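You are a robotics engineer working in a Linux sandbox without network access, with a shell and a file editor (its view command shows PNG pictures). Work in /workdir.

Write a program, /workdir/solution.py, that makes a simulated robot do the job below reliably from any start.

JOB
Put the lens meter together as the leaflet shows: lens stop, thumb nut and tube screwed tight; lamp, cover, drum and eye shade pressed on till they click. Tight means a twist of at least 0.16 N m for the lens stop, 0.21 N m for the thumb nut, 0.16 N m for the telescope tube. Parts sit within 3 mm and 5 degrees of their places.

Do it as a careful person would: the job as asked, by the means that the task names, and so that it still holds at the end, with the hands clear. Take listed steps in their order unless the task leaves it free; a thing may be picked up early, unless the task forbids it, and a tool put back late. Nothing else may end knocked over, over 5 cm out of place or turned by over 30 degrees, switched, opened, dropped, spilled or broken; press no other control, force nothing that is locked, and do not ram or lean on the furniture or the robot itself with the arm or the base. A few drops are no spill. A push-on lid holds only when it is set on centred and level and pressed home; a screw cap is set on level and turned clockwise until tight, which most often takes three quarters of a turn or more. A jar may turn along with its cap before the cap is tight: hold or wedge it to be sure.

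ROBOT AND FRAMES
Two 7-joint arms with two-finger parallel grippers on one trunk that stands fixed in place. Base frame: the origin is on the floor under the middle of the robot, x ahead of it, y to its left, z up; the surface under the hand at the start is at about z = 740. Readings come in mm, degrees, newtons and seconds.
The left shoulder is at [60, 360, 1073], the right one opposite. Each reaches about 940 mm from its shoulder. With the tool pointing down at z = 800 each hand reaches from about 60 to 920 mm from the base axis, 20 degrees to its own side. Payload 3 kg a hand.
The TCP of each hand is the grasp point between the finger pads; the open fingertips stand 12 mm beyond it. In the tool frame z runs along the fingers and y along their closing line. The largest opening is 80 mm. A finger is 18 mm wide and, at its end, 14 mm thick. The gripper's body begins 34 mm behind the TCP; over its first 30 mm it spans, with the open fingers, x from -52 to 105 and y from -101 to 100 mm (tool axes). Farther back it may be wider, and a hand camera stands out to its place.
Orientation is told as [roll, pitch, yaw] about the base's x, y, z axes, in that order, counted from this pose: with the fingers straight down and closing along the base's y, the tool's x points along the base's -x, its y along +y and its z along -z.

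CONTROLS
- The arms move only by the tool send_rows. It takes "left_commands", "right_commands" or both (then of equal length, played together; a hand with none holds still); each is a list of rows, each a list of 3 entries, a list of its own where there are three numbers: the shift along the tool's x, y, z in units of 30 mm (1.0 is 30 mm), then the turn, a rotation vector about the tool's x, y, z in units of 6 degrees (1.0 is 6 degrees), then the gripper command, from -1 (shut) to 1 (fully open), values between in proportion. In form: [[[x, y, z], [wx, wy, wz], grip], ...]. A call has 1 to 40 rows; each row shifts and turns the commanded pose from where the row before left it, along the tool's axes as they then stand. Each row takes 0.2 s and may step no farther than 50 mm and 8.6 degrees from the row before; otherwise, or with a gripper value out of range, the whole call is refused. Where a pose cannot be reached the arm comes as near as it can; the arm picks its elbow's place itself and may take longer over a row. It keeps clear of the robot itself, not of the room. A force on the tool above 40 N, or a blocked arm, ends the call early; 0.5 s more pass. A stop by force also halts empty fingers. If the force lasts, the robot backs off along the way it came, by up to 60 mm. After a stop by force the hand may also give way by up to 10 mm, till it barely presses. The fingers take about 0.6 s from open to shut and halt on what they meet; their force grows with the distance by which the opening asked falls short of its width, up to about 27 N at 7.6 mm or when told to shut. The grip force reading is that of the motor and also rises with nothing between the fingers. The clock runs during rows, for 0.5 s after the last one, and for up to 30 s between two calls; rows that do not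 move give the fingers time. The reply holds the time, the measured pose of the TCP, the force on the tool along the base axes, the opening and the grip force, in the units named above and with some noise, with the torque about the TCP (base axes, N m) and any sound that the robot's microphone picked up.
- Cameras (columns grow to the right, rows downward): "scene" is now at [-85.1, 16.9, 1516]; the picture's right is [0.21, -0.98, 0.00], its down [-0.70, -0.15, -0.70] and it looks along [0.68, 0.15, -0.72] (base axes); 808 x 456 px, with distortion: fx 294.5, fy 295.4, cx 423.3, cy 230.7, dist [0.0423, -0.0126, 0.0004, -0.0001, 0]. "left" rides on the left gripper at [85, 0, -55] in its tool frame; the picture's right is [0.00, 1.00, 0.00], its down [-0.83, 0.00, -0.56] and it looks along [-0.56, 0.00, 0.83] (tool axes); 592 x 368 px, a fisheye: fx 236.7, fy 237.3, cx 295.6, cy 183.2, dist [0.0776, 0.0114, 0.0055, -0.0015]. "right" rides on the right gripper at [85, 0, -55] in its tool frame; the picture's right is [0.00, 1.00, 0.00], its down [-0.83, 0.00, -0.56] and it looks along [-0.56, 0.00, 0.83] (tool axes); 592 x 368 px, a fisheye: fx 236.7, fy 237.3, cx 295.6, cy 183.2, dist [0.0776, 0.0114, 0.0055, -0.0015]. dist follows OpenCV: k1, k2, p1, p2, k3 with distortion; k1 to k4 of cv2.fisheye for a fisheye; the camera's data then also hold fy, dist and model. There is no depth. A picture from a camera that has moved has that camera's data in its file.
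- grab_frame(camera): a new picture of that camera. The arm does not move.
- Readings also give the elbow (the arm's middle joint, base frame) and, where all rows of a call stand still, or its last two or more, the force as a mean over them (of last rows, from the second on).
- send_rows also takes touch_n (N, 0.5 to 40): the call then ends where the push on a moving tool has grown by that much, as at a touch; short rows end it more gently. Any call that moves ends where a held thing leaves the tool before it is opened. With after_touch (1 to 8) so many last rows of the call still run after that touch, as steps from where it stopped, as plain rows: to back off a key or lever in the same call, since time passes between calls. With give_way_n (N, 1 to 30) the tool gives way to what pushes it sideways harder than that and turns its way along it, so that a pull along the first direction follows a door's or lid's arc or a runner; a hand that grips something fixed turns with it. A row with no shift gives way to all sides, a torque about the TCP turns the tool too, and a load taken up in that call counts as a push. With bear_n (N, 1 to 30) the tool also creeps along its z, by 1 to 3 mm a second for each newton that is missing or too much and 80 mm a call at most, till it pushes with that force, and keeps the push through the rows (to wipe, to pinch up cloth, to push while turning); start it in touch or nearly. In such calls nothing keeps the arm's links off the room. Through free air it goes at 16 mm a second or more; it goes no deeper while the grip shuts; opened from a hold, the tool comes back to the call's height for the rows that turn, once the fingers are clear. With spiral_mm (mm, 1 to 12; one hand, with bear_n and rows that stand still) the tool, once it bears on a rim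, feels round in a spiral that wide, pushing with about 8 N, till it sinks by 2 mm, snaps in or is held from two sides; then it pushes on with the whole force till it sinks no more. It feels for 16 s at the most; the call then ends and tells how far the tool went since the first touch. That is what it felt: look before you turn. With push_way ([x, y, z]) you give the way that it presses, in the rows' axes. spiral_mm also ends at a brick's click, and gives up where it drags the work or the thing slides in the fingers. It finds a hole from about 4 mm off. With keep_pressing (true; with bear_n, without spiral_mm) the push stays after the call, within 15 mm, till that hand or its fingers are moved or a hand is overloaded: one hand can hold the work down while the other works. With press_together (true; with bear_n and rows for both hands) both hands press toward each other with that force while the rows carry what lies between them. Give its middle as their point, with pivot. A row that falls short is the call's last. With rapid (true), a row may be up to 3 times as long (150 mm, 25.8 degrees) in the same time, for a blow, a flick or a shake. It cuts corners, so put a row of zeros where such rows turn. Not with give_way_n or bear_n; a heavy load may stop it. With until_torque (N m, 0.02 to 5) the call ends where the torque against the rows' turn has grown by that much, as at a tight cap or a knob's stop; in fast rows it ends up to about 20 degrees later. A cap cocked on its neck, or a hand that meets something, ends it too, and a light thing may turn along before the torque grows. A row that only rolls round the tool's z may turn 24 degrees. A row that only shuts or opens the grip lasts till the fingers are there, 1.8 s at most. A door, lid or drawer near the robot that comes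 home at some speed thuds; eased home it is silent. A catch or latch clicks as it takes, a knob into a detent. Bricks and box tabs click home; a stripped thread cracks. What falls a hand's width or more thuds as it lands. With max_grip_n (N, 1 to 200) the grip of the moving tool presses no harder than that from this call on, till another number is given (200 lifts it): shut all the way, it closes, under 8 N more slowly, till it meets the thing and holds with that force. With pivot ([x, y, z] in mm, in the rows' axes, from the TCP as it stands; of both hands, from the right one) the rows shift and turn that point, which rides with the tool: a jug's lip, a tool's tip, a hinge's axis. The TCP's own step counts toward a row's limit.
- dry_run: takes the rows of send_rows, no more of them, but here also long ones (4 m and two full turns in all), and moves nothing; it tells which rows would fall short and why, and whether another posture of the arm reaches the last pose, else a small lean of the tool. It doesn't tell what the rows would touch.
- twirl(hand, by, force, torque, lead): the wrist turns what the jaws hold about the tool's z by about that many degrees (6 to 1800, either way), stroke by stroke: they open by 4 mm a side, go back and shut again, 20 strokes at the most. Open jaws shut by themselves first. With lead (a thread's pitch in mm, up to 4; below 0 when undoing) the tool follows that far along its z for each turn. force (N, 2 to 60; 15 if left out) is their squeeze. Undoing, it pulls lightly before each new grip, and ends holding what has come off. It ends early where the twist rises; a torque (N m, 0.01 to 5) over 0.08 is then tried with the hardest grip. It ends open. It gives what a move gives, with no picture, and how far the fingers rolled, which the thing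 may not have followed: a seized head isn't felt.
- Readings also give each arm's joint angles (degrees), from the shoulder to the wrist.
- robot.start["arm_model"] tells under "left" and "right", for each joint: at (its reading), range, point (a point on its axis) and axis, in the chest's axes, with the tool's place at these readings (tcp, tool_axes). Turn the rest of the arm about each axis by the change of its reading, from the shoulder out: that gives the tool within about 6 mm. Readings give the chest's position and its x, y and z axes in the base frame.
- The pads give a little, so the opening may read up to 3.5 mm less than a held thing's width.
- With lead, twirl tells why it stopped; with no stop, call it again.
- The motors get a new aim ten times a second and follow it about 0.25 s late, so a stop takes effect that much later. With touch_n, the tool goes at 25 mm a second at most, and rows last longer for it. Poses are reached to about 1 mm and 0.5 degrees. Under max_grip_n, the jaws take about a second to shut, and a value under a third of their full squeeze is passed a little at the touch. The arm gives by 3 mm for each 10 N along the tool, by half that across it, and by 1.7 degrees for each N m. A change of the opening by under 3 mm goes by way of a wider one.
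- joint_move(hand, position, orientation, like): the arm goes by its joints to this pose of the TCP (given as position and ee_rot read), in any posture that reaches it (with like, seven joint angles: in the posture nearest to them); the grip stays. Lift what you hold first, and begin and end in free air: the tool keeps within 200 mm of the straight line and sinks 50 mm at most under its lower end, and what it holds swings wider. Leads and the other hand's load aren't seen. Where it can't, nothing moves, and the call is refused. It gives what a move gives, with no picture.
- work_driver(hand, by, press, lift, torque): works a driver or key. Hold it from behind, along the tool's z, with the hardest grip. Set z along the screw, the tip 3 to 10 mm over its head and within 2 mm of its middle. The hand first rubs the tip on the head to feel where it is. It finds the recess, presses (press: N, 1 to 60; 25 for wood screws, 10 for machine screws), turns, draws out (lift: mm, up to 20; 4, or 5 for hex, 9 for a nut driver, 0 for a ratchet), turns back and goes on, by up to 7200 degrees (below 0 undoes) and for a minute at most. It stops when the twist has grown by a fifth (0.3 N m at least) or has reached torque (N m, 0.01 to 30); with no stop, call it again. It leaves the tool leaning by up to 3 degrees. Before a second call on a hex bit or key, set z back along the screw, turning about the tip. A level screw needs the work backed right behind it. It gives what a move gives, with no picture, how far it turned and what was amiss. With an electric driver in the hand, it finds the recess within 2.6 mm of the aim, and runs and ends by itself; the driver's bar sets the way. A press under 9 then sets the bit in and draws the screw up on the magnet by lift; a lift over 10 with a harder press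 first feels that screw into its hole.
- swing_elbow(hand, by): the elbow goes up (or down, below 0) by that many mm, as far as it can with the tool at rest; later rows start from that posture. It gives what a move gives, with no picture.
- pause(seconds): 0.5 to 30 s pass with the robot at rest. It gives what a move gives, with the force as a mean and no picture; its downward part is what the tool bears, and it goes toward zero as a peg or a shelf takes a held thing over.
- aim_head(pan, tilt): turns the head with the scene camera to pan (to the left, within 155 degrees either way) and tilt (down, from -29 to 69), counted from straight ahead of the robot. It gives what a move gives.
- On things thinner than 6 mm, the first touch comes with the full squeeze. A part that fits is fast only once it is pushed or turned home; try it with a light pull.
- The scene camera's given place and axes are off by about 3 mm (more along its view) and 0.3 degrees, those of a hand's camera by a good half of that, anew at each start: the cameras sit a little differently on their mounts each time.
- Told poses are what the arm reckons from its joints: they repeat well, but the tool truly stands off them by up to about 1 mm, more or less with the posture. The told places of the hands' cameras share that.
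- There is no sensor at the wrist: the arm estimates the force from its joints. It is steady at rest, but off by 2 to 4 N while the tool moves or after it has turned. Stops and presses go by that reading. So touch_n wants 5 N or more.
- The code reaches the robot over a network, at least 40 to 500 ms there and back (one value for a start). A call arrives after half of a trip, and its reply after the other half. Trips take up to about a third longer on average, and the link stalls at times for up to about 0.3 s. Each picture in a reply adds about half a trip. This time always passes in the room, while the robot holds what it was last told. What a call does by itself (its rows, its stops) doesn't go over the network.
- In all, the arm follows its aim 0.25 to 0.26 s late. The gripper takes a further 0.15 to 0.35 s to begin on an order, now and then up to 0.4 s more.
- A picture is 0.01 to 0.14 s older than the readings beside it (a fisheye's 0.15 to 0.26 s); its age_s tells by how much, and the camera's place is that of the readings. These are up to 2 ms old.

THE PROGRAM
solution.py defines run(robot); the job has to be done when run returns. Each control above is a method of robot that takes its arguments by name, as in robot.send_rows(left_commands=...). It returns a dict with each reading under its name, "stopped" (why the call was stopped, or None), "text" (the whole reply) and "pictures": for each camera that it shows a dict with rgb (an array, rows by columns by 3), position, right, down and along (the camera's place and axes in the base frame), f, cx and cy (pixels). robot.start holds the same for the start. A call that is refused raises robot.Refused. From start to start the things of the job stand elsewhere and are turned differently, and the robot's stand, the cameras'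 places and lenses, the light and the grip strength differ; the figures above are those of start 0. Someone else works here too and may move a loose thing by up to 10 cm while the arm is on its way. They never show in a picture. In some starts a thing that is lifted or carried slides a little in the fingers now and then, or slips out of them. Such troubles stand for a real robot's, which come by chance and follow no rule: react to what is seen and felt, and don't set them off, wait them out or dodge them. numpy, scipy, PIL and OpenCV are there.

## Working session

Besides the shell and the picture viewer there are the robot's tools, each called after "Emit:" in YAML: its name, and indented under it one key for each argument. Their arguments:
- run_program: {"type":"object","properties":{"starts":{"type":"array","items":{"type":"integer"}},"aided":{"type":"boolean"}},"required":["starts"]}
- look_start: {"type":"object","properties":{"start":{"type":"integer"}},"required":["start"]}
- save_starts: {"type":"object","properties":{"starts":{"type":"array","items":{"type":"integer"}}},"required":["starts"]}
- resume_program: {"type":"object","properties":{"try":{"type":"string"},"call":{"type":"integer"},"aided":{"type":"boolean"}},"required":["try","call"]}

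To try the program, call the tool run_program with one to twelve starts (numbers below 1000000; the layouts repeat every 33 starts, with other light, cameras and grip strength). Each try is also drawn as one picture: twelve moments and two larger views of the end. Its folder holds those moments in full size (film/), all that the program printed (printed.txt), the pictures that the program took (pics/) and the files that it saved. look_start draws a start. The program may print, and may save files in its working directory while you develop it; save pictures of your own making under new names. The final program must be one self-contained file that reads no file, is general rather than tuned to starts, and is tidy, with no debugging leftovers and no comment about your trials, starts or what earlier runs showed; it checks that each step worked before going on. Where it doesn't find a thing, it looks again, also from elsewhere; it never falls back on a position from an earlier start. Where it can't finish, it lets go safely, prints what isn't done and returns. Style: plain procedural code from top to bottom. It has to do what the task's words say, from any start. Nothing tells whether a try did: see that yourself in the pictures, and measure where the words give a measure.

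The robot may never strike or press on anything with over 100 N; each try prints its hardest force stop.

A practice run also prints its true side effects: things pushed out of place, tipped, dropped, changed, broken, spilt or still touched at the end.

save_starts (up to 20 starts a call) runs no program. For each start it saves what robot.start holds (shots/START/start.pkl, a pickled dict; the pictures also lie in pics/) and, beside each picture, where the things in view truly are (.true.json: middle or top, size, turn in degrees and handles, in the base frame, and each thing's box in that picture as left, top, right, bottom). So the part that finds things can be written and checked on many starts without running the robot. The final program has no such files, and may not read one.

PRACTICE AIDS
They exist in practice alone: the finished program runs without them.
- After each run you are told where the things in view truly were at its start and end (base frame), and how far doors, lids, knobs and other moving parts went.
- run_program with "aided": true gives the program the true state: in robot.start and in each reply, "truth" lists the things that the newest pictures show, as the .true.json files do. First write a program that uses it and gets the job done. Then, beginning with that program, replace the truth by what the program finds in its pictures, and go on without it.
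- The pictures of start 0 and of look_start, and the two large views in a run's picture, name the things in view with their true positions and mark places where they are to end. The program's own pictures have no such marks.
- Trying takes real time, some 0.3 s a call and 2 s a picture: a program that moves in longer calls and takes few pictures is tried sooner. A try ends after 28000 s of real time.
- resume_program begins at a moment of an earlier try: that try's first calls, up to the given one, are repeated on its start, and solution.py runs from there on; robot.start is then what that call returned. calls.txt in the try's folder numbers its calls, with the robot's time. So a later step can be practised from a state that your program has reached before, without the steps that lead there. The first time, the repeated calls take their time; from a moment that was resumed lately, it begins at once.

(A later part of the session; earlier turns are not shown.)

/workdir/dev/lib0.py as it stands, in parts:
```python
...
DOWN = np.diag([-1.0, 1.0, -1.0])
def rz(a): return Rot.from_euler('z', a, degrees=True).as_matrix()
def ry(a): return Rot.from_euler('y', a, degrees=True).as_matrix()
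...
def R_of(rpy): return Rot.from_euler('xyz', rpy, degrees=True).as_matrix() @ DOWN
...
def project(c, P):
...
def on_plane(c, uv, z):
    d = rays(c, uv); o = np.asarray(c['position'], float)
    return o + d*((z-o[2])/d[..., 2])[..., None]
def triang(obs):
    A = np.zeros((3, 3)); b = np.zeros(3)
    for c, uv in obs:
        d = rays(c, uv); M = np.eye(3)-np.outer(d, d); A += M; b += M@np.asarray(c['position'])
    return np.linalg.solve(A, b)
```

View /workdir/tmp/a.png

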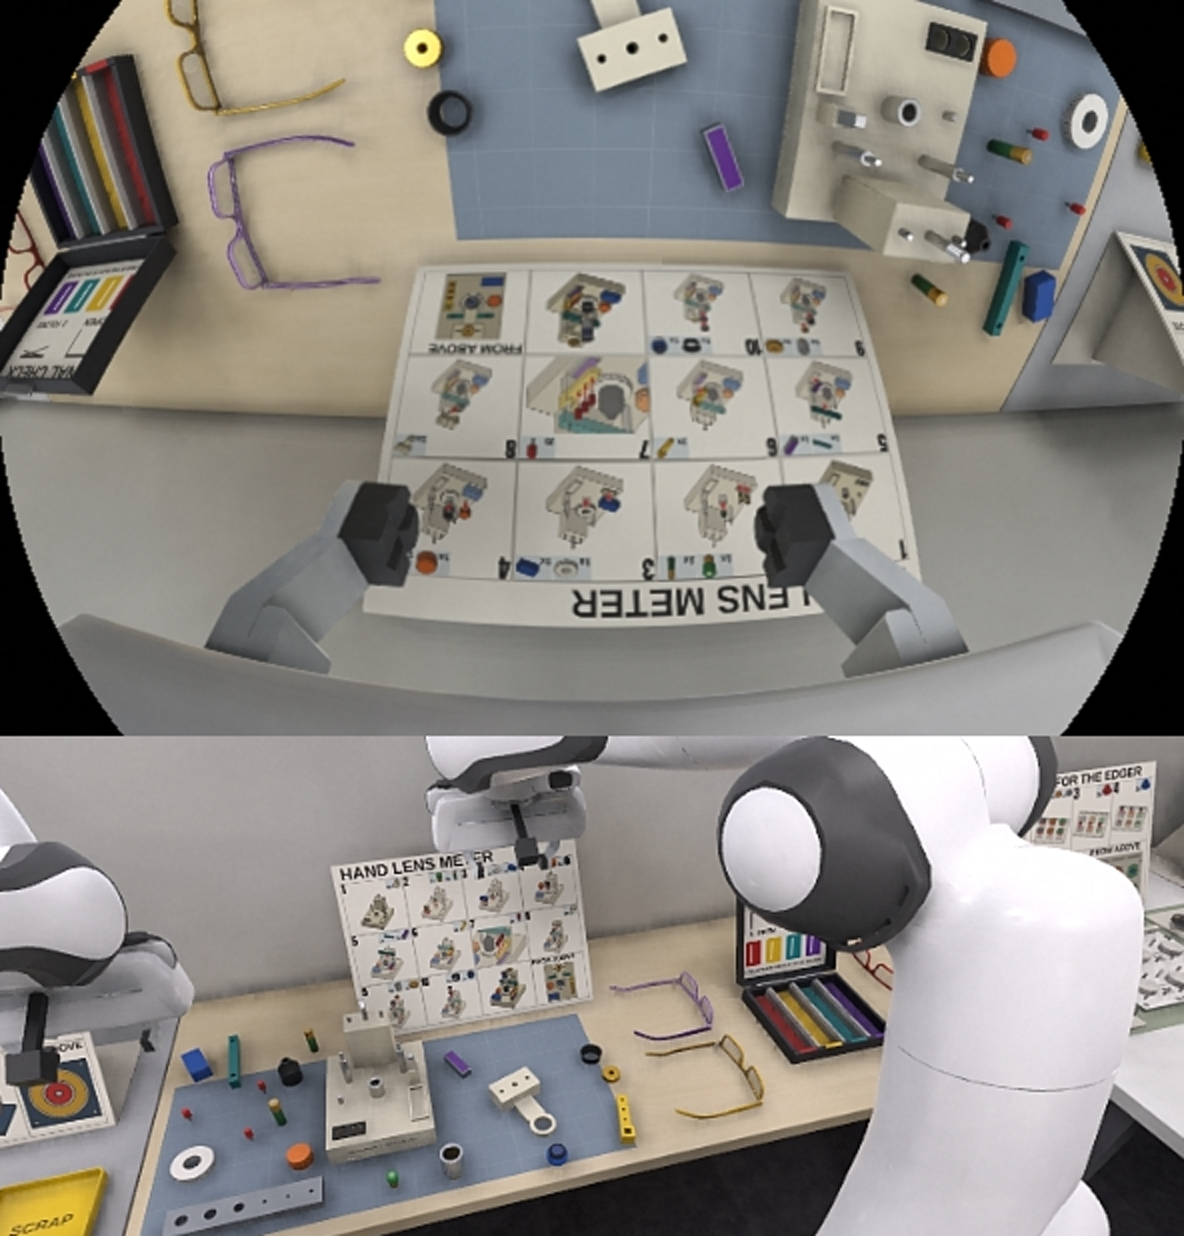

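```bash
cd /workdir; python3 -c "
import sys; sys.path.insert(0,'dev')
from lib0 import *
d=pickle.load(open('shots/7/start.pkl','rb'));print(d['text']);d=d['pictures']
print(on_plane(d['right'],[[209,132],[426,132.5]],741))
print(triang([(d['right'],[209,132]),(d['scene'],[446.5,231.5])]))
print(triang([(d['right'],[462,292]),(d['scene'],[315.5,165])]))
print(triang([(d['right'],[181.5,305.5]),(d['scene'],[437,149])]))
"
cat > dev/mv0.py <<'EOF'
S = {}
def note(r):
    S['r'] = r
    return r
def pose(h):
    r = S['r']
    return np.array(r[h+'_position'], float), R_of(r[h+'_ee_rot'])
def rows_to(p, R, p1, R1, g, step=45, turn=8):
    w = Rot.from_matrix(R.T@R1).as_rotvec(degrees=True)
    n = int(max(1, np.ceil(np.linalg.norm(p1-p)/step), np.ceil(np.linalg.norm(w)/turn)))
    rows = []
    for i in range(n):
        Ri = R@Rot.from_rotvec(w*i/n, degrees=True).as_matrix()
        rows.append([(Ri.T@(p1-p)/n/30).tolist(), (w/n/6).tolist(), g])
    return rows
def go(robot, h, p1, R1, g=1.0, **kw):
    p, R = pose(h)
    rows = rows_to(p, R, np.array(p1, float), R1, g)
    r = note(robot.send_rows(**{h+'_commands': rows}, **kw))
    p, R = pose(h)
    print('go', h, np.round(p1, 1), 'err', np.round(p-p1, 1), np.round(Rot.from_matrix(R@R1.T).as_rotvec(degrees=True), 2), r['stopped'], r['clock'], list(r['pictures']))
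    return r
EOF
cat > dev/x1.py <<'EOF'
def run(robot):
    note(robot.start)
    print(robot.start.get('truth'))
    r = go(robot, 'right', [560, -300, 1080], DOWN)
    print(r['text']); print(r.keys())
    r = robot.grab_frame(camera='right')
    print(r['text']); print(r.keys())
    import os; print(os.getcwd(), os.listdir('.'))
    print([a for a in dir(robot) if not a.startswith('_')])
    r = robot.dry_run(right_commands=[[[-30,0,0],[0,0,0],1]])
    print(r)
EOF
cat dev/lib0.py dev/mv0.py dev/x1.py > solution.py
```

```text
clock: 0.0
left_position: [472.3, 294.6, 1064.6]
left_ee_rot: [0.0, 0.0, 0.1]
left_wrist_force: [0.0, 0.0, 0.0]
left_wrist_torque: [0.0, 0.0, 0.0]
left_gripper_width: 80.0
left_grip_force: 0.0
left_joint angles: [3.8, -22.3, 4.9, 142.9, 2.2, 59.3, 7.3]
left_elbow: [16.0, 356.0, 1397.1]
right_position: [675.5, -177.1, 1096.2]
right_ee_rot: [0.0, 0.0, 0.1]
right_wrist_force: [0.0, 0.0, 0.0]
right_wrist_torque: [0.0, 0.0, 0.0]
right_gripper_width: 80.0
right_grip_force: 0.1
right_joint angles: [12.7, 15.6, 4.3, 94.1, -1.2, 70.2, 17.3]
right_elbow: [219.1, -318.0, 1355.1]
chest position: [-0.2, 0.0, 1073.1]
chest axes: [[1.0, 0.0004, 0.0], [-0.0004, 1.0, 0.0], [0.0, 0.0, 1.0]]
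head pan, tilt: [-14.7, 40.8]
[[ 753.25941074 -340.42559495  741.        ]
 [ 749.41544274   84.30841599  741.        ]]
[ 744.63217752 -329.21917178  762.93218999]
[911.78784937  89.76261154 998.69072007]
[ 882.61467871 -325.61622556 1020.44213268]
```

Emit:
run_program:
  starts: [7]
  aided: true

```text
start 7: the program ran to its end; ended at 3 s after 3 calls; force stops 0; side effects: none; picture: runs/004_start7/film.png
truly, at the start (base frame, mm): meter base middle [603.0, 62.0, 823.0], turned -91.0 degrees; battery middle [759.0, 166.0, 764.0], turned -75.0 degrees; battery middle [612.0, 212.0, 764.0], turned -171.0 degrees; axis wheel middle [563.0, 328.0, 746.0], turned -103.0 degrees; marker pad middle [655.0, -66.0, 747.0], turned -64.0 degrees; lens table middle [759.0, 292.0, 749.0], turned 6.0 degrees; marker arm middle [476.0, -298.0, 750.0], turned 76.0 degrees; marker pin middle [681.0, 241.0, 753.0], turned 13.0 degrees; marker pin middle [589.0, 253.0, 753.0], turned 47.0 degrees; marker pin middle [653.0, 346.0, 753.0], turned -140.0 degrees; telescope bridge middle [536.0, -159.0, 753.0], turned -70.0 degrees; eyepiece middle [431.0, -177.0, 756.0], turned -91.0 degrees; battery cover middle [763.0, 349.0, 751.0], turned 24.0 degrees; target lamp middle [456.0, 54.0, 752.0], turned 149.0 degrees; lens stop middle [700.0, 200.0, 762.0], turned 18.0 degrees; power drum middle [533.0, 181.0, 750.0], turned -119.0 degrees
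truly, at the end (base frame, mm): meter base middle [603.0, 62.0, 823.0], turned -91.0 degrees; battery middle [759.0, 166.0, 764.0], turned -75.0 degrees; battery middle [612.0, 212.0, 764.0], turned -171.0 degrees; axis wheel middle [563.0, 328.0, 746.0], turned -103.0 degrees; marker pad middle [655.0, -66.0, 747.0], turned -64.0 degrees; lens table middle [759.0, 292.0, 749.0], turned 6.0 degrees; marker arm middle [476.0, -298.0, 750.0], turned 76.0 degrees; marker pin middle [681.0, 241.0, 753.0], turned 13.0 degrees; marker pin middle [589.0, 253.0, 753.0], turned 47.0 degrees; marker pin middle [653.0, 346.0, 753.0], turned -140.0 degrees; telescope bridge middle [536.0, -159.0, 753.0], turned -70.0 degrees; eyepiece middle [431.0, -177.0, 756.0], turned -91.0 degrees; battery cover middle [763.0, 349.0, 751.0], turned 24.0 degrees; target lamp middle [456.0, 54.0, 752.0], turned 149.0 degrees; lens stop middle [700.0, 200.0, 762.0], turned 18.0 degrees; power drum middle [533.0, 181.0, 750.0], turned -119.0 degrees
0 mm and 0.0 degrees; no clear posture reaches the last pose from here)', 'right hand would fall short': 'row 1 (row 1: the arm is stretched; short by 628.0 mm and 0.0 degrees; no clear posture reaches the last pose from here)', 'truth': [{'name': 'meter base', 'centre': [603.0, 62.0, 823.0], 'size': [152.0, 186.0, 167.0], 'yaw': -91.0, 'tilt': 0, 'foot_top_z': [740.0, 907.0]}, {'name': 'battery', 'centre': [759.0, 166.0, 764.0], 'size': [14.0, 14.0, 49.0], 'yaw': -75.0, 'tilt': 0, 'foot_top_z': [740.0, 789.0]}, {'name': 'battery', 'centre': [612.0, 212.0, 764.0], 'size': [14.0, 14.0, 49.0], 'yaw': -171.0, 'tilt': 0, 'foot_top_z': [740.0, 789.0]}, {'name': 'axis wheel', 'centre': [563.0, 328.0, 746.0], 'size': [56.0, 53.0, 12.0], 'yaw': -103.0, 'tilt':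 0, 'foot_top_z': [740.0, 752.0]}, {'name': 'marker pad', 'centre': [655.0, -66.0, 747.0], 'size': [18.0, 56.0, 15.0], 'yaw': -64.0, 'tilt': 0, 'foot_top_z': [740.0, 755.0]}, {'name': 'lens table', 'centre': [759.0, 292.0, 749.0], 'size': [112.0, 14.0, 18.0], 'yaw': 6.0, 'tilt': 0, 'foot_top_z': [740.0, 758.0]}, {'name': 'marker arm', 'centre': [476.0, -298.0, 750.0], 'size': [20.0, 86.0, 20.0], 'yaw': 76.0, 'tilt': 0, 'foot_top_z': [740.0, 760.0]}, {'name': 'marker pin', 'centre': [681.0, 241.0, 753.0], 'size': [10.0, 10.0, 26.0], 'yaw': 13.0, 'tilt': 0, 'foot_top_z': [740.0, 766.0]}, {'name': 'marker pin', 'centre': [589.0, 253.0, 753.0], 'size': [10.0, 10.0, 26.0], 'yaw': 47.0, 'tilt': 0, 'foot_top_z': [740.0, 766.0]}, {'name': 'marker pin', 'centre': [653.0, 346.0, 753.0], 'size': [10.0, 10.0, 26.0], 'yaw': -140.0, 'tilt': 0, 'foot_top_z': [740.0, 766.0]}, {'name': 'telescope bridge', 'centre': [536.0, -159.0, 753.0], 'size': [72.0, 119.0, 26.0], 'yaw': -70.0, 'tilt': 0, 'foot_top_z': [740.0, 766.0]}, {'name': 'eyepiece', 'centre': [431.0, -177.0, 756.0], 'size': [30.0, 30.0, 32.0], 'yaw': -91.0, 'tilt': 0, 'foot_top_z': [740.0, 772.0]}, {'name': 'battery cover', 'centre': [763.0, 349.0, 751.0], 'size': [53.0, 29.0, 23.0], 'yaw': 24.0, 'tilt': 0, 'foot_top_z': [740.0, 763.0]}, {'name': 'target lamp', 'centre': [456.0, 54.0, 752.0], 'size': [16.0, 16.0, 25.0], 'yaw': 149.0, 'tilt': 0, 'foot_top_z': [740.0, 765.0]}, {'name': 'lens stop', 'centre': [700.0, 200.0, 762.0], 'size': [33.0, 32.0, 45.0], 'yaw': 18.0, 'tilt': 0, 'foot_top_z': [740.0, 785.0]}, {'name': 'power drum', 'centre': [533.0, 181.0, 750.0], 'size': [34.0, 34.0, 20.0], 'yaw': -119.0, 'tilt': 0, 'foot_top_z': [740.0, 760.0]}], 'pictures': {}}
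```

```bash
cd /workdir; ls -R runs/004_start7; cut -c1-600 runs/004_start7/printed.txt; cat runs/004_start7/calls.txt | cut -c1-500
```

```text
runs/004_start7:
calls.txt
film
film.png
pics
printed.txt
solution.py

runs/004_start7/film:
00_0s.png
01_0s.png
02_0s.png
03_0s.png
04_0s.png
05_0s.png
06_3s.png
07_3s.png
08_3s.png
09_3s.png
10_3s.png
11_3s.png

runs/004_start7/pics:
000_left.json
000_left.png
000_right.json
000_right.png
000_scene.json
000_scene.png
002_right.json
002_right.png
[{'name': 'meter base', 'centre': [603.0, 62.0, 823.0], 'size': [152.0, 186.0, 167.0], 'yaw': -91.0, 'tilt': 0, 'foot_top_z': [740.0, 907.0]}, {'name': 'battery', 'centre': [759.0, 166.0, 764.0], 'size': [14.0, 14.0, 49.0], 'yaw': -75.0, 'tilt': 0, 'foot_top_z': [740.0, 789.0]}, {'name': 'battery', 'centre': [612.0, 212.0, 764.0], 'size': [14.0, 14.0, 49.0], 'yaw': -171.0, 'tilt': 0, 'foot_top_z': [740.0, 789.0]}, {'name': 'axis wheel', 'centre': [563.0, 328.0, 746.0], 'size': [56.0, 53.0, 12.0], 'yaw': -103.0, 'tilt': 0, 'foot_top_z': [740.0, 752.0]}, {'name': 'marker pad', 'centre': [655.0, 
go right [ 560 -300 1080] err [ 0.5  0.8 -0.4] [0.  0.  0.1] None 2.2 []
clock: 2.2
left_position: [472.2, 294.6, 1064.8]
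left_ee_rot: [0.0, 0.0, 0.1]
left_wrist_force: [0.6, -0.7, 1.7]
left_wrist_torque: [-0.01, 0.15, 0.07]
left_gripper_width: 80.0
left_grip_force: 0.1
left_joint angles: [3.8, -22.3, 4.9, 142.9, 2.2, 59.3, 7.3]
left_elbow: [16.0, 356.0, 1397.1]
right_position: [560.5, -299.2, 1079.6]
right_ee_rot: [0.0, 0.0, 0.1]
right_wrist_force: [-0.1, -1.3, -0.9]
right_wrist_torque: [0.18, 0.12, 0.05]
right_gripper_width: 80.0
right_grip_force: 0.0
right_joint angles: [7.0, -7.7, 0.0, 126.2, 0.0, 61.5, 6.9]
right_elbow: [99.2, -355.1, 1397.0]
right joints allow a turn about the tool's z of: [110.0, -220.0]
chest position: [-0.2, 0.0, 1073.1]
chest axes: [[1.0, 0.0, 0.0], [0.0, 1.0, 0.0], [0.0, 0.0, 1.0]]
head pan, tilt: [-14.7, 40.8]
dict_keys(['stopped', 'text', 'clock', 'left_position', 'left_ee_rot', 'left_wrist_force', 'left_wrist_torque', 'left_gripper_width', 'left_grip_force', 'left_joint angles', 'left_elbow', 'right_position', 'right_ee_rot', 'right_wrist_force', 'right_wrist_torque', 'right_gripper_width', 'right_grip_force', 'right_joint angles', 'right_elbow', "right joints allow a turn about the tool's z of", 'chest position', 'chest axes', 'head pan, tilt', 'truth', 'pictures'])
taken
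dict_keys(['stopped', 'text', 'taken', 'truth', 'pictures'])
/workdir/runs/004_start7 ['.link', 'solution.py', 'printed.txt', 'pics']
['Refused', 'start']
{'stopped': None, 'text': 'right hand would fall short: row 1 (row 1: the arm is stretched; short by 628.0 mm and 0.0 degrees; no clear posture reaches the last pose from here)', 'right hand would fall short': 'row 1 (row 1: the arm is stretched; short by 628.0 mm and 0.0 degrees; no clear posture reaches the last pose from here)', 'truth': [{'name': 'meter base', 'centre': [603.0, 62.0, 823.0], 'size': [152.0, 186.0, 167.0], 'yaw': -91.0, 'tilt': 0, 'foot_top_z': [740.0, 907.0]}, {'name': 'battery', 'centre': [759.0, 166.0, 764.0], 'size': [14.0, 14.0, 49.0], 'yaw': -75.0, 'tilt': 0, 'foot_to
1 2.2 s send_rows
2 2.4 s grab_frame
3 2.7 s dry_run
```

View /workdir/runs/004_start7/film.png

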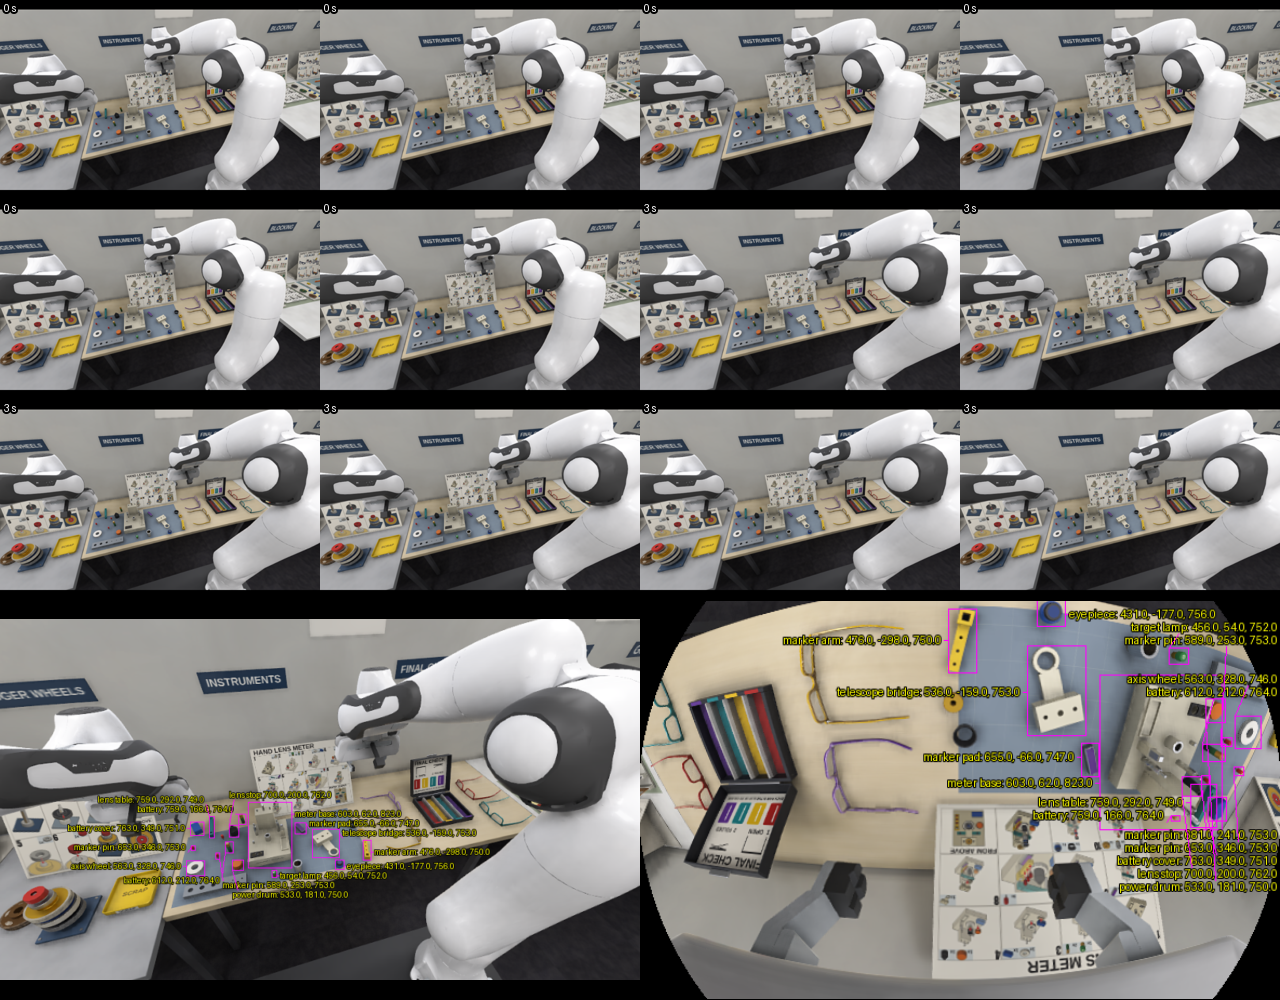

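```bash
cd /workdir; cat >> dev/mv0.py <<'EOF'
import sys
sys.stdout = open('log.txt', 'w', buffering=1)
CAM = np.array([85.0, 0, -55])
def cam_at(robot, h, cpos, yaw, pitch, g=1.0):
    R = rz(yaw)@ry(-pitch)@DOWN
    go(robot, h, np.array(cpos, float)-R@CAM, R, g)
    r = robot.grab_frame(camera=h)
    S.setdefault('pics', []).append((r['pictures'][h], pose(h), r.get('truth')))
    pickle.dump(S['pics'], open('pics.pkl', 'wb'))
def look(robot, h, P, dist, yaw, pitch, g=1.0):
    R = rz(yaw)@ry(-pitch)@DOWN
    cam_at(robot, h, np.array(P, float)-dist*R@np.array([-0.563, 0, 0.8265]), yaw, pitch, g)
EOF
cat > dev/x1.py <<'EOF'
def run(robot):
    note(robot.start)
    go(robot, 'left', [400, 450, 1080], DOWN)
    def P(y, s): return [750+0.5*s, y, 742+0.866*s]
    for y in (-277, -175, -72, 30):
        look(robot, 'right', P(y, 218), 130, 0, 26)
    look(robot, 'right', P(30, 135), 150, 0, 12)
    look(robot, 'right', P(30, 50), 195, 0, 0)
    look(robot, 'right', P(-72, 50), 195, 0, 0)
    look(robot, 'right', P(-72, 135), 140, 0, 15)
    look(robot, 'right', P(-175, 135), 140, 0, 15)
    look(robot, 'right', P(-175, 135), 125, 0, 26)
    look(robot, 'right', P(-277, 135), 130, 0, 26)
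    look(robot, 'right', P(-277, 50), 125, 0, 26)
    look(robot, 'right', P(-175, 50), 125, 0, 26)
    look(robot, 'right', P(-115, 50), 125, 0, 26)
EOF
cat dev/lib0.py dev/mv0.py dev/x1.py > solution.py
```

```text
(no output)
```

Emit:
run_program:
  starts: [7]
  aided: true

```text
start 7: the program ran to its end; ended at 24 s after 29 calls; force stops 0; side effects: none; picture: runs/005_start7/film.png
truly, at the start (base frame, mm): meter base middle [603.0, 62.0, 823.0], turned -91.0 degrees; battery middle [759.0, 166.0, 764.0], turned -75.0 degrees; battery middle [612.0, 212.0, 764.0], turned -171.0 degrees; axis wheel middle [563.0, 328.0, 746.0], turned -103.0 degrees; marker pad middle [655.0, -66.0, 747.0], turned -64.0 degrees; lens table middle [759.0, 292.0, 749.0], turned 6.0 degrees; marker arm middle [476.0, -298.0, 750.0], turned 76.0 degrees; marker pin middle [681.0, 241.0, 753.0], turned 13.0 degrees; marker pin middle [589.0, 253.0, 753.0], turned 47.0 degrees; marker pin middle [653.0, 346.0, 753.0], turned -140.0 degrees; telescope bridge middle [536.0, -159.0, 753.0], turned -70.0 degrees; eyepiece middle [431.0, -177.0, 756.0], turned -91.0 degrees; battery cover middle [763.0, 349.0, 751.0], turned 24.0 degrees; target lamp middle [456.0, 54.0, 752.0], turned 149.0 degrees; lens stop middle [700.0, 200.0, 762.0], turned 18.0 degrees; power drum middle [533.0, 181.0, 750.0], turned -119.0 degrees
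truly, at the end (base frame, mm): meter base middle [603.0, 62.0, 823.0], turned -91.0 degrees; battery middle [759.0, 166.0, 764.0], turned -75.0 degrees; battery middle [612.0, 212.0, 764.0], turned -171.0 degrees; axis wheel middle [563.0, 328.0, 746.0], turned -103.0 degrees; marker pad middle [655.0, -66.0, 747.0], turned -64.0 degrees; lens table middle [759.0, 292.0, 749.0], turned 6.0 degrees; marker arm middle [476.0, -298.0, 750.0], turned 76.0 degrees; marker pin middle [681.0, 241.0, 753.0], turned 13.0 degrees; marker pin middle [589.0, 253.0, 753.0], turned 47.0 degrees; marker pin middle [653.0, 346.0, 753.0], turned -140.0 degrees; telescope bridge middle [536.0, -159.0, 753.0], turned -70.0 degrees; eyepiece middle [431.0, -177.0, 756.0], turned -91.0 degrees; battery cover middle [763.0, 349.0, 751.0], turned 24.0 degrees; target lamp middle [456.0, 54.0, 752.0], turned 149.0 degrees; lens stop middle [700.0, 200.0, 762.0], turned 18.0 degrees; power drum middle [533.0, 181.0, 750.0], turned -119.0 degrees
```

```bash
cd /workdir; cat runs/005_start7/log.txt; cat > tmp/leaf.py <<'EOF'
import sys; sys.path.insert(0,'dev')
from lib0 import *
L=pickle.load(open('runs/005_start7/pics.pkl','rb'))
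def panel(i,y,s,n=700):
    c=L[i][0]
    yy,ss=np.meshgrid(np.linspace(y+60,y-60,n),np.linspace(s+55,s-55,int(n*110/120)))
    P=np.stack([750+0.5*ss,yy,742+0.866*ss],-1)
    uv=project(c,P).astype(np.float32)
    return cv2.remap(c['rgb'][...,::-1],uv[...,0],uv[...,1],cv2.INTER_LANCZOS4)
cv2.imwrite('tmp/l1.png',np.vstack([np.hstack([panel(3,30,218),panel(2,-72,218)]),np.hstack([panel(1,-175,218),panel(0,-277,218)])]))
cv2.imwrite('tmp/l2.png',np.vstack([np.hstack([panel(4,30,135),panel(7,-72,135)]),np.hstack([panel(9,-175,135),panel(10,-277,135)])]))
cv2.imwrite('tmp/l3.png',np.vstack([np.hstack([panel(5,30,50),panel(13,-72,50)]),np.hstack([panel(12,-175,50),panel(11,-277,50)])]))
for l in L: print([t['name'] for t in l[2]])
EOF
python3 tmp/leaf.py | cut -c1-300 | tail -4
```

```text
go left [ 400  450 1080] err [-0.2  0.1  0.4] [-0.2 -0.1 -0. ] None 1.4 []
go right [ 846.6 -277.   983.1] err [-0.3 -1.1  0.4] [ 0.   0.1 -0.2] None 3.5 []
go right [ 846.6 -175.   983.1] err [-0.5  0.8 -0.1] [ 0.   0.1 -0.2] None 5.2 []
go right [846.6 -72.  983.1] err [ 0.2 -0.6  0.5] [-0.09  0.1   0.26] None 6.8 []
go right [846.6  30.  983.1] err [-1.5  0.4  0.1] [ 0.  -0.4  0.3] None 8.6 []
go right [803.7  30.  926.5] err [0.5 0.8 0.7] [ 0.2  -0.   -0.06] None 10.2 []
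go right [750.2  30.  891.5] err [-0.3 -0.5 -0.5] [-0.  -0.2 -0.1] None 11.6 []
go right [750.2 -72.  891.5] err [-0.   0.5  0.2] [ 0.1  0.3 -0.1] None 13.2 []
go right [807.8 -72.  919.2] err [ 0.1 -0.2  0.4] [-0.1   0.3  -0.13] None 14.5 []
go right [ 807.8 -175.   919.2] err [-0.4  0.6 -0.8] [ 0.  -0.3  0.2] None 16.1 []
go right [ 809.5 -175.   908.7] err [ 0.7 -0.8  0.7] [-0.18  0.2   0.01] None 17.5 []
go right [ 805.1 -277.   911.2] err [-0.4  0.9 -0.7] [ 0.27 -0.    0.03] None 19.1 []
go right [ 767.  -277.   835.1] err [ 0.5 -0.7 -0.3] [ 0.09 -0.3  -0.06] None 20.6 []
go right [ 767.  -175.   835.1] err [ 0.1 -0.7  0.1] [-0.45 -0.2  -0.32] None 22.3 []
go right [ 767.  -115.   835.1] err [-0.4  0.2  0.2] [0.27 0.3  0.13] None 23.7 []
['meter base', 'battery', 'battery', 'axis wheel', 'marker pad', 'lens table', 'marker arm', 'marker pin', 'marker pin', 'marker pin', 'telescope bridge', 'eyepiece', 'battery cover', 'target lamp', 'lens stop', 'power drum']
['meter base', 'battery', 'battery', 'axis wheel', 'marker pad', 'lens table', 'marker arm', 'marker pin', 'marker pin', 'marker pin', 'telescope bridge', 'eyepiece', 'battery cover', 'target lamp', 'lens stop', 'power drum']
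['meter base', 'battery', 'battery', 'axis wheel', 'marker pad', 'lens table', 'marker arm', 'marker pin', 'marker pin', 'marker pin', 'telescope bridge', 'eyepiece', 'battery cover', 'target lamp', 'lens stop', 'power drum']
['meter base', 'battery', 'battery', 'axis wheel', 'marker pad', 'lens table', 'marker arm', 'marker pin', 'marker pin', 'marker pin', 'telescope bridge', 'eyepiece', 'battery cover', 'target lamp', 'lens stop', 'power drum']
```

View /workdir/tmp/l1.png

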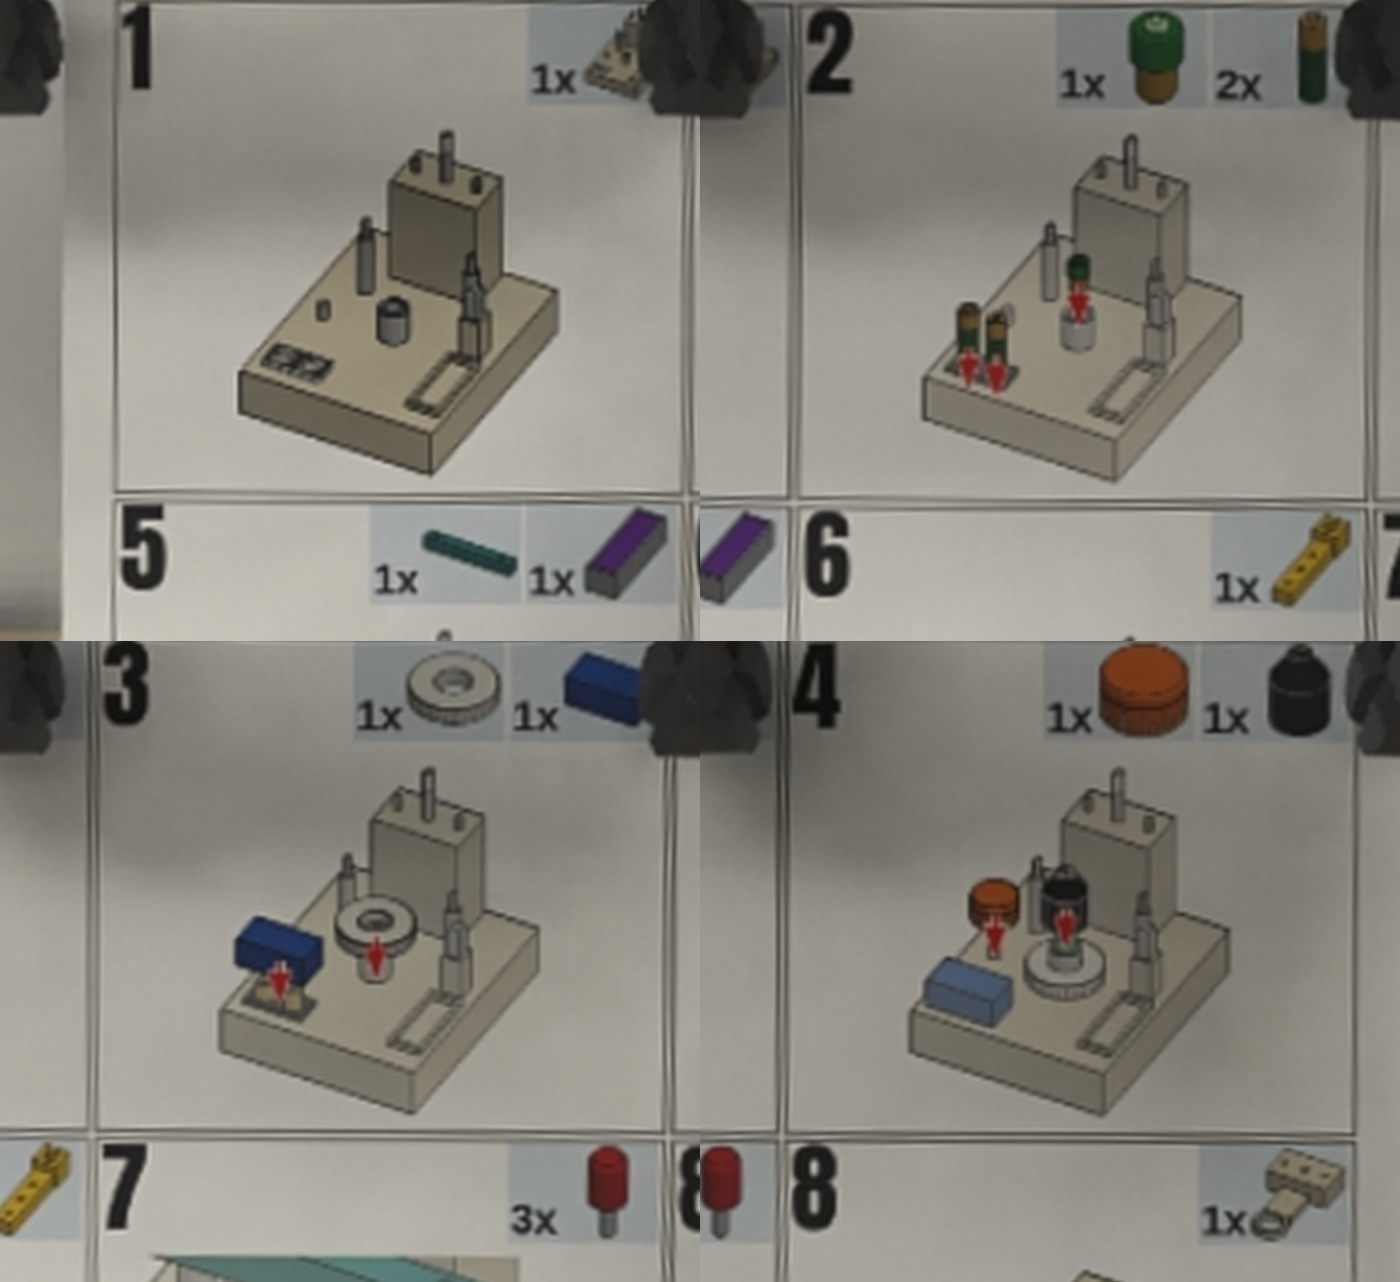

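View /workdir/tmp/l2.png

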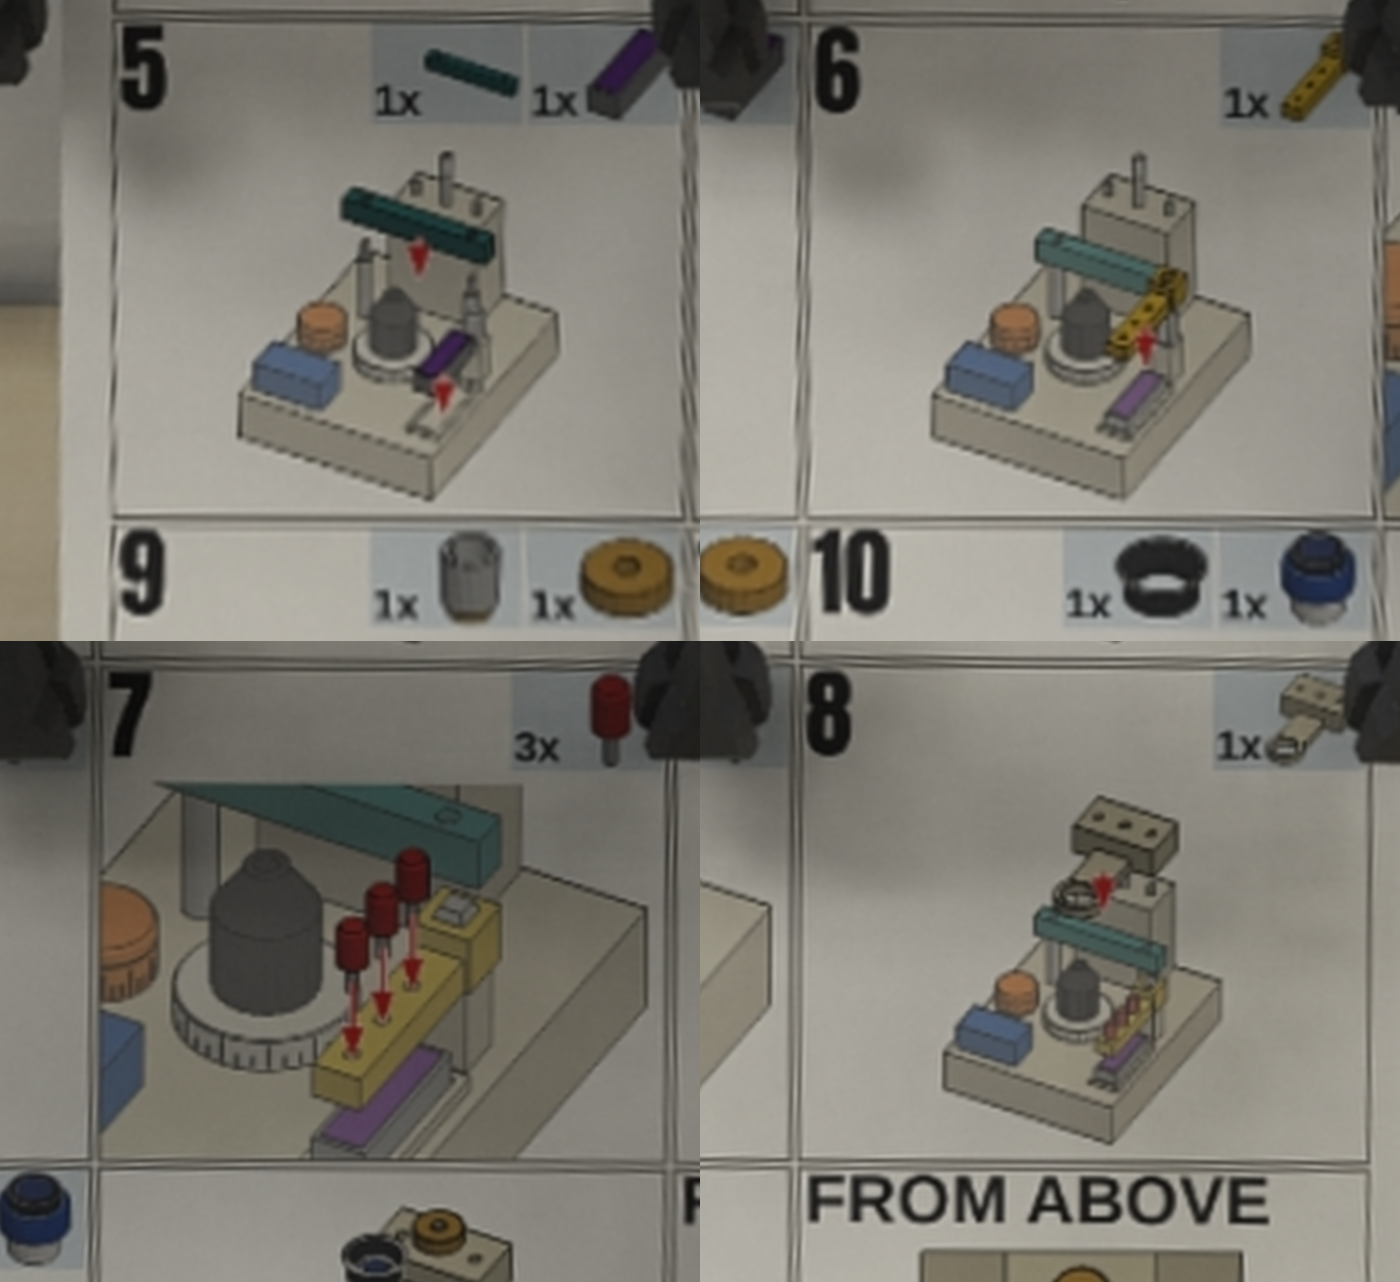

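View /workdir/tmp/l3.png

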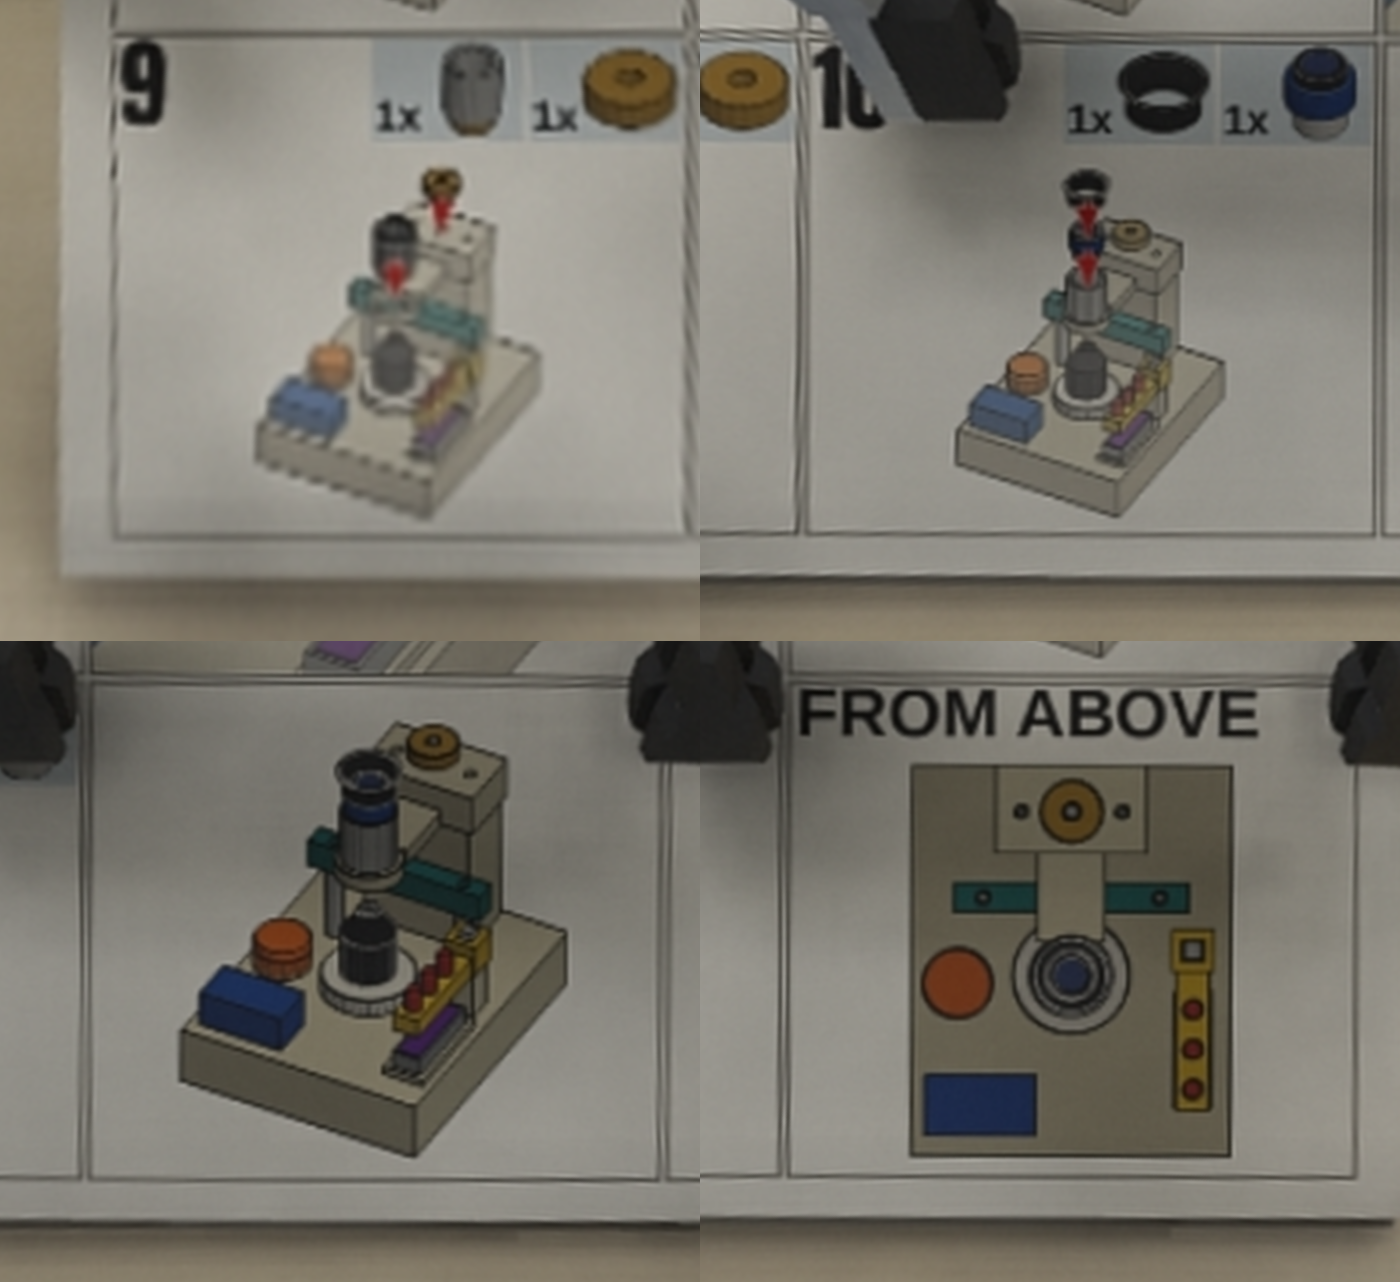

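```bash
cd /workdir
python3 -c "
import sys; sys.path.insert(0,'dev')
from lib0 import *
d=pickle.load(open('shots/7/start.pkl','rb'));d=d['pictures']
print(on_plane(d['right'],[[211.5,24],[225,56]],755))
print(on_plane(d['scene'],[[376,312]],760))
"
cat > dev/x1.py <<'EOF'
def up(robot, h, z=1000):
    p, R = pose(h); go(robot, h, [p[0], p[1], z], R)
def run(robot):
    note(robot.start)
    go(robot, 'left', [350, 520, 1080], DOWN)
    h = 'right'
    B = np.array([603, 62, 790.])
    look(robot, h, B+[-20,0,0], 240, 0, -34)   #0
    look(robot, h, B+[70,0,90], 150, 0, -34)   #1
    look(robot, h, B+[70,0,100], 130, 0, 10)   #2
    look(robot, h, B+[-10,0,10], 190, 0, 0)    #3
    look(robot, h, B+[-45,35,-15], 135, 0, -10)    #4
    look(robot, h, B+[-45,-35,-15], 150, 0, -10)    #5
    look(robot, h, B+[-30,0,20], 170, 0, 30)    #6
    up(robot, h, 960)
    look(robot, h, B+[0,0,20], 220, 45, 15)    #7
    look(robot, h, B+[0,0,20], 220, 90, 15)    #8
    look(robot, h, B+[10,0,30], 200, 90, 35)    #9
    up(robot, h, 980)
    look(robot, h, B+[0,0,20], 240, 90, -34)    #10
    for P in ([655,-66,750],[536,-159,755],[476,-298,750],[547,-312,748],[612,-283,750],[431,-177,756],[462,-35,760],[456,54,752]):
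        look(robot, h, P, 160, 0 if P[0]!=655 else 90, -34 if P[0]!=655 else -10)
        look(robot, h, P, 140, 0 if P[0]!=655 else 90, 24)
        up(robot, h, 880)
    up(robot, h, 1000)
    go(robot, h, [420, -400, 1000], DOWN)
    h = 'left'
    look(robot, h, B+[-20,0,0], 240, 0, -34)
    look(robot, h, B+[0,0,20], 220, -45, 15)
    look(robot, h, B+[0,0,20], 220, -90, 15)
    look(robot, h, B+[10,0,30], 200, -90, 35)
    up(robot, h, 900)
    for P in ([533,181,750],[563,328,746],[612,225,764],[653,346,753],[700,215,762],[759,292,749],[763,349,751]):
        look(robot, h, P, 160, 0, -34 if P[0]<690 else -10)
        look(robot, h, P, 145, 0, 22)
    up(robot, h, 1000)
EOF
cat dev/lib0.py dev/mv0.py dev/x1.py > solution.py
```

```text
[[ 564.33043397 -305.5738023   755.        ]
 [ 616.26483306 -288.23704734  755.        ]]
[[463.75724445 -24.07628038 760.        ]]
```

Emit:
run_program:
  starts: [7]
  aided: true

```text
start 7: the program ran to its end; ended at 133 s after 105 calls; force stops 0; side effects: none; picture: runs/006_start7/film.png
truly, at the start (base frame, mm): meter base middle [603.0, 62.0, 823.0], turned -91.0 degrees; battery middle [759.0, 166.0, 764.0], turned -75.0 degrees; battery middle [612.0, 212.0, 764.0], turned -171.0 degrees; axis wheel middle [563.0, 328.0, 746.0], turned -103.0 degrees; marker pad middle [655.0, -66.0, 747.0], turned -64.0 degrees; lens table middle [759.0, 292.0, 749.0], turned 6.0 degrees; marker arm middle [476.0, -298.0, 750.0], turned 76.0 degrees; marker pin middle [681.0, 241.0, 753.0], turned 13.0 degrees; marker pin middle [589.0, 253.0, 753.0], turned 47.0 degrees; marker pin middle [653.0, 346.0, 753.0], turned -140.0 degrees; telescope bridge middle [536.0, -159.0, 753.0], turned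 -70.0 degrees; eyepiece middle [431.0, -177.0, 756.0], turned -91.0 degrees; battery cover middle [763.0, 349.0, 751.0], turned 24.0 degrees; target lamp middle [456.0, 54.0, 752.0], turned 149.0 degrees; lens stop middle [700.0, 200.0, 762.0], turned 18.0 degrees; power drum middle [533.0, 181.0, 750.0], turned -119.0 degrees
truly, at the end (base frame, mm): meter base middle [603.0, 62.0, 823.0], turned -91.0 degrees; battery middle [759.0, 166.0, 764.0], turned -75.0 degrees; battery middle [612.0, 212.0, 764.0], turned -171.0 degrees; axis wheel middle [563.0, 328.0, 746.0], turned -103.0 degrees; marker pad middle [655.0, -66.0, 747.0], turned -64.0 degrees; lens table middle [759.0, 292.0, 749.0], turned 6.0 degrees; marker arm middle [476.0, -298.0, 750.0], turned 76.0 degrees; marker pin middle [681.0, 241.0, 753.0], turned 13.0 degrees; marker pin middle [589.0, 253.0, 753.0], turned 47.0 degrees; marker pin middle [653.0, 346.0, 753.0], turned -140.0 degrees; telescope bridge middle [536.0, -159.0, 753.0], turned -70.0 degrees; eyepiece middle [431.0, -177.0, 756.0], turned -91.0 degrees; battery cover middle [763.0, 349.0, 751.0], turned 24.0 degrees; target lamp middle [456.0, 54.0, 752.0], turned 149.0 degrees; lens stop middle [700.0, 200.0, 762.0], turned 18.0 degrees; power drum middle [533.0, 181.0, 750.0], turned -119.0 degrees
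```

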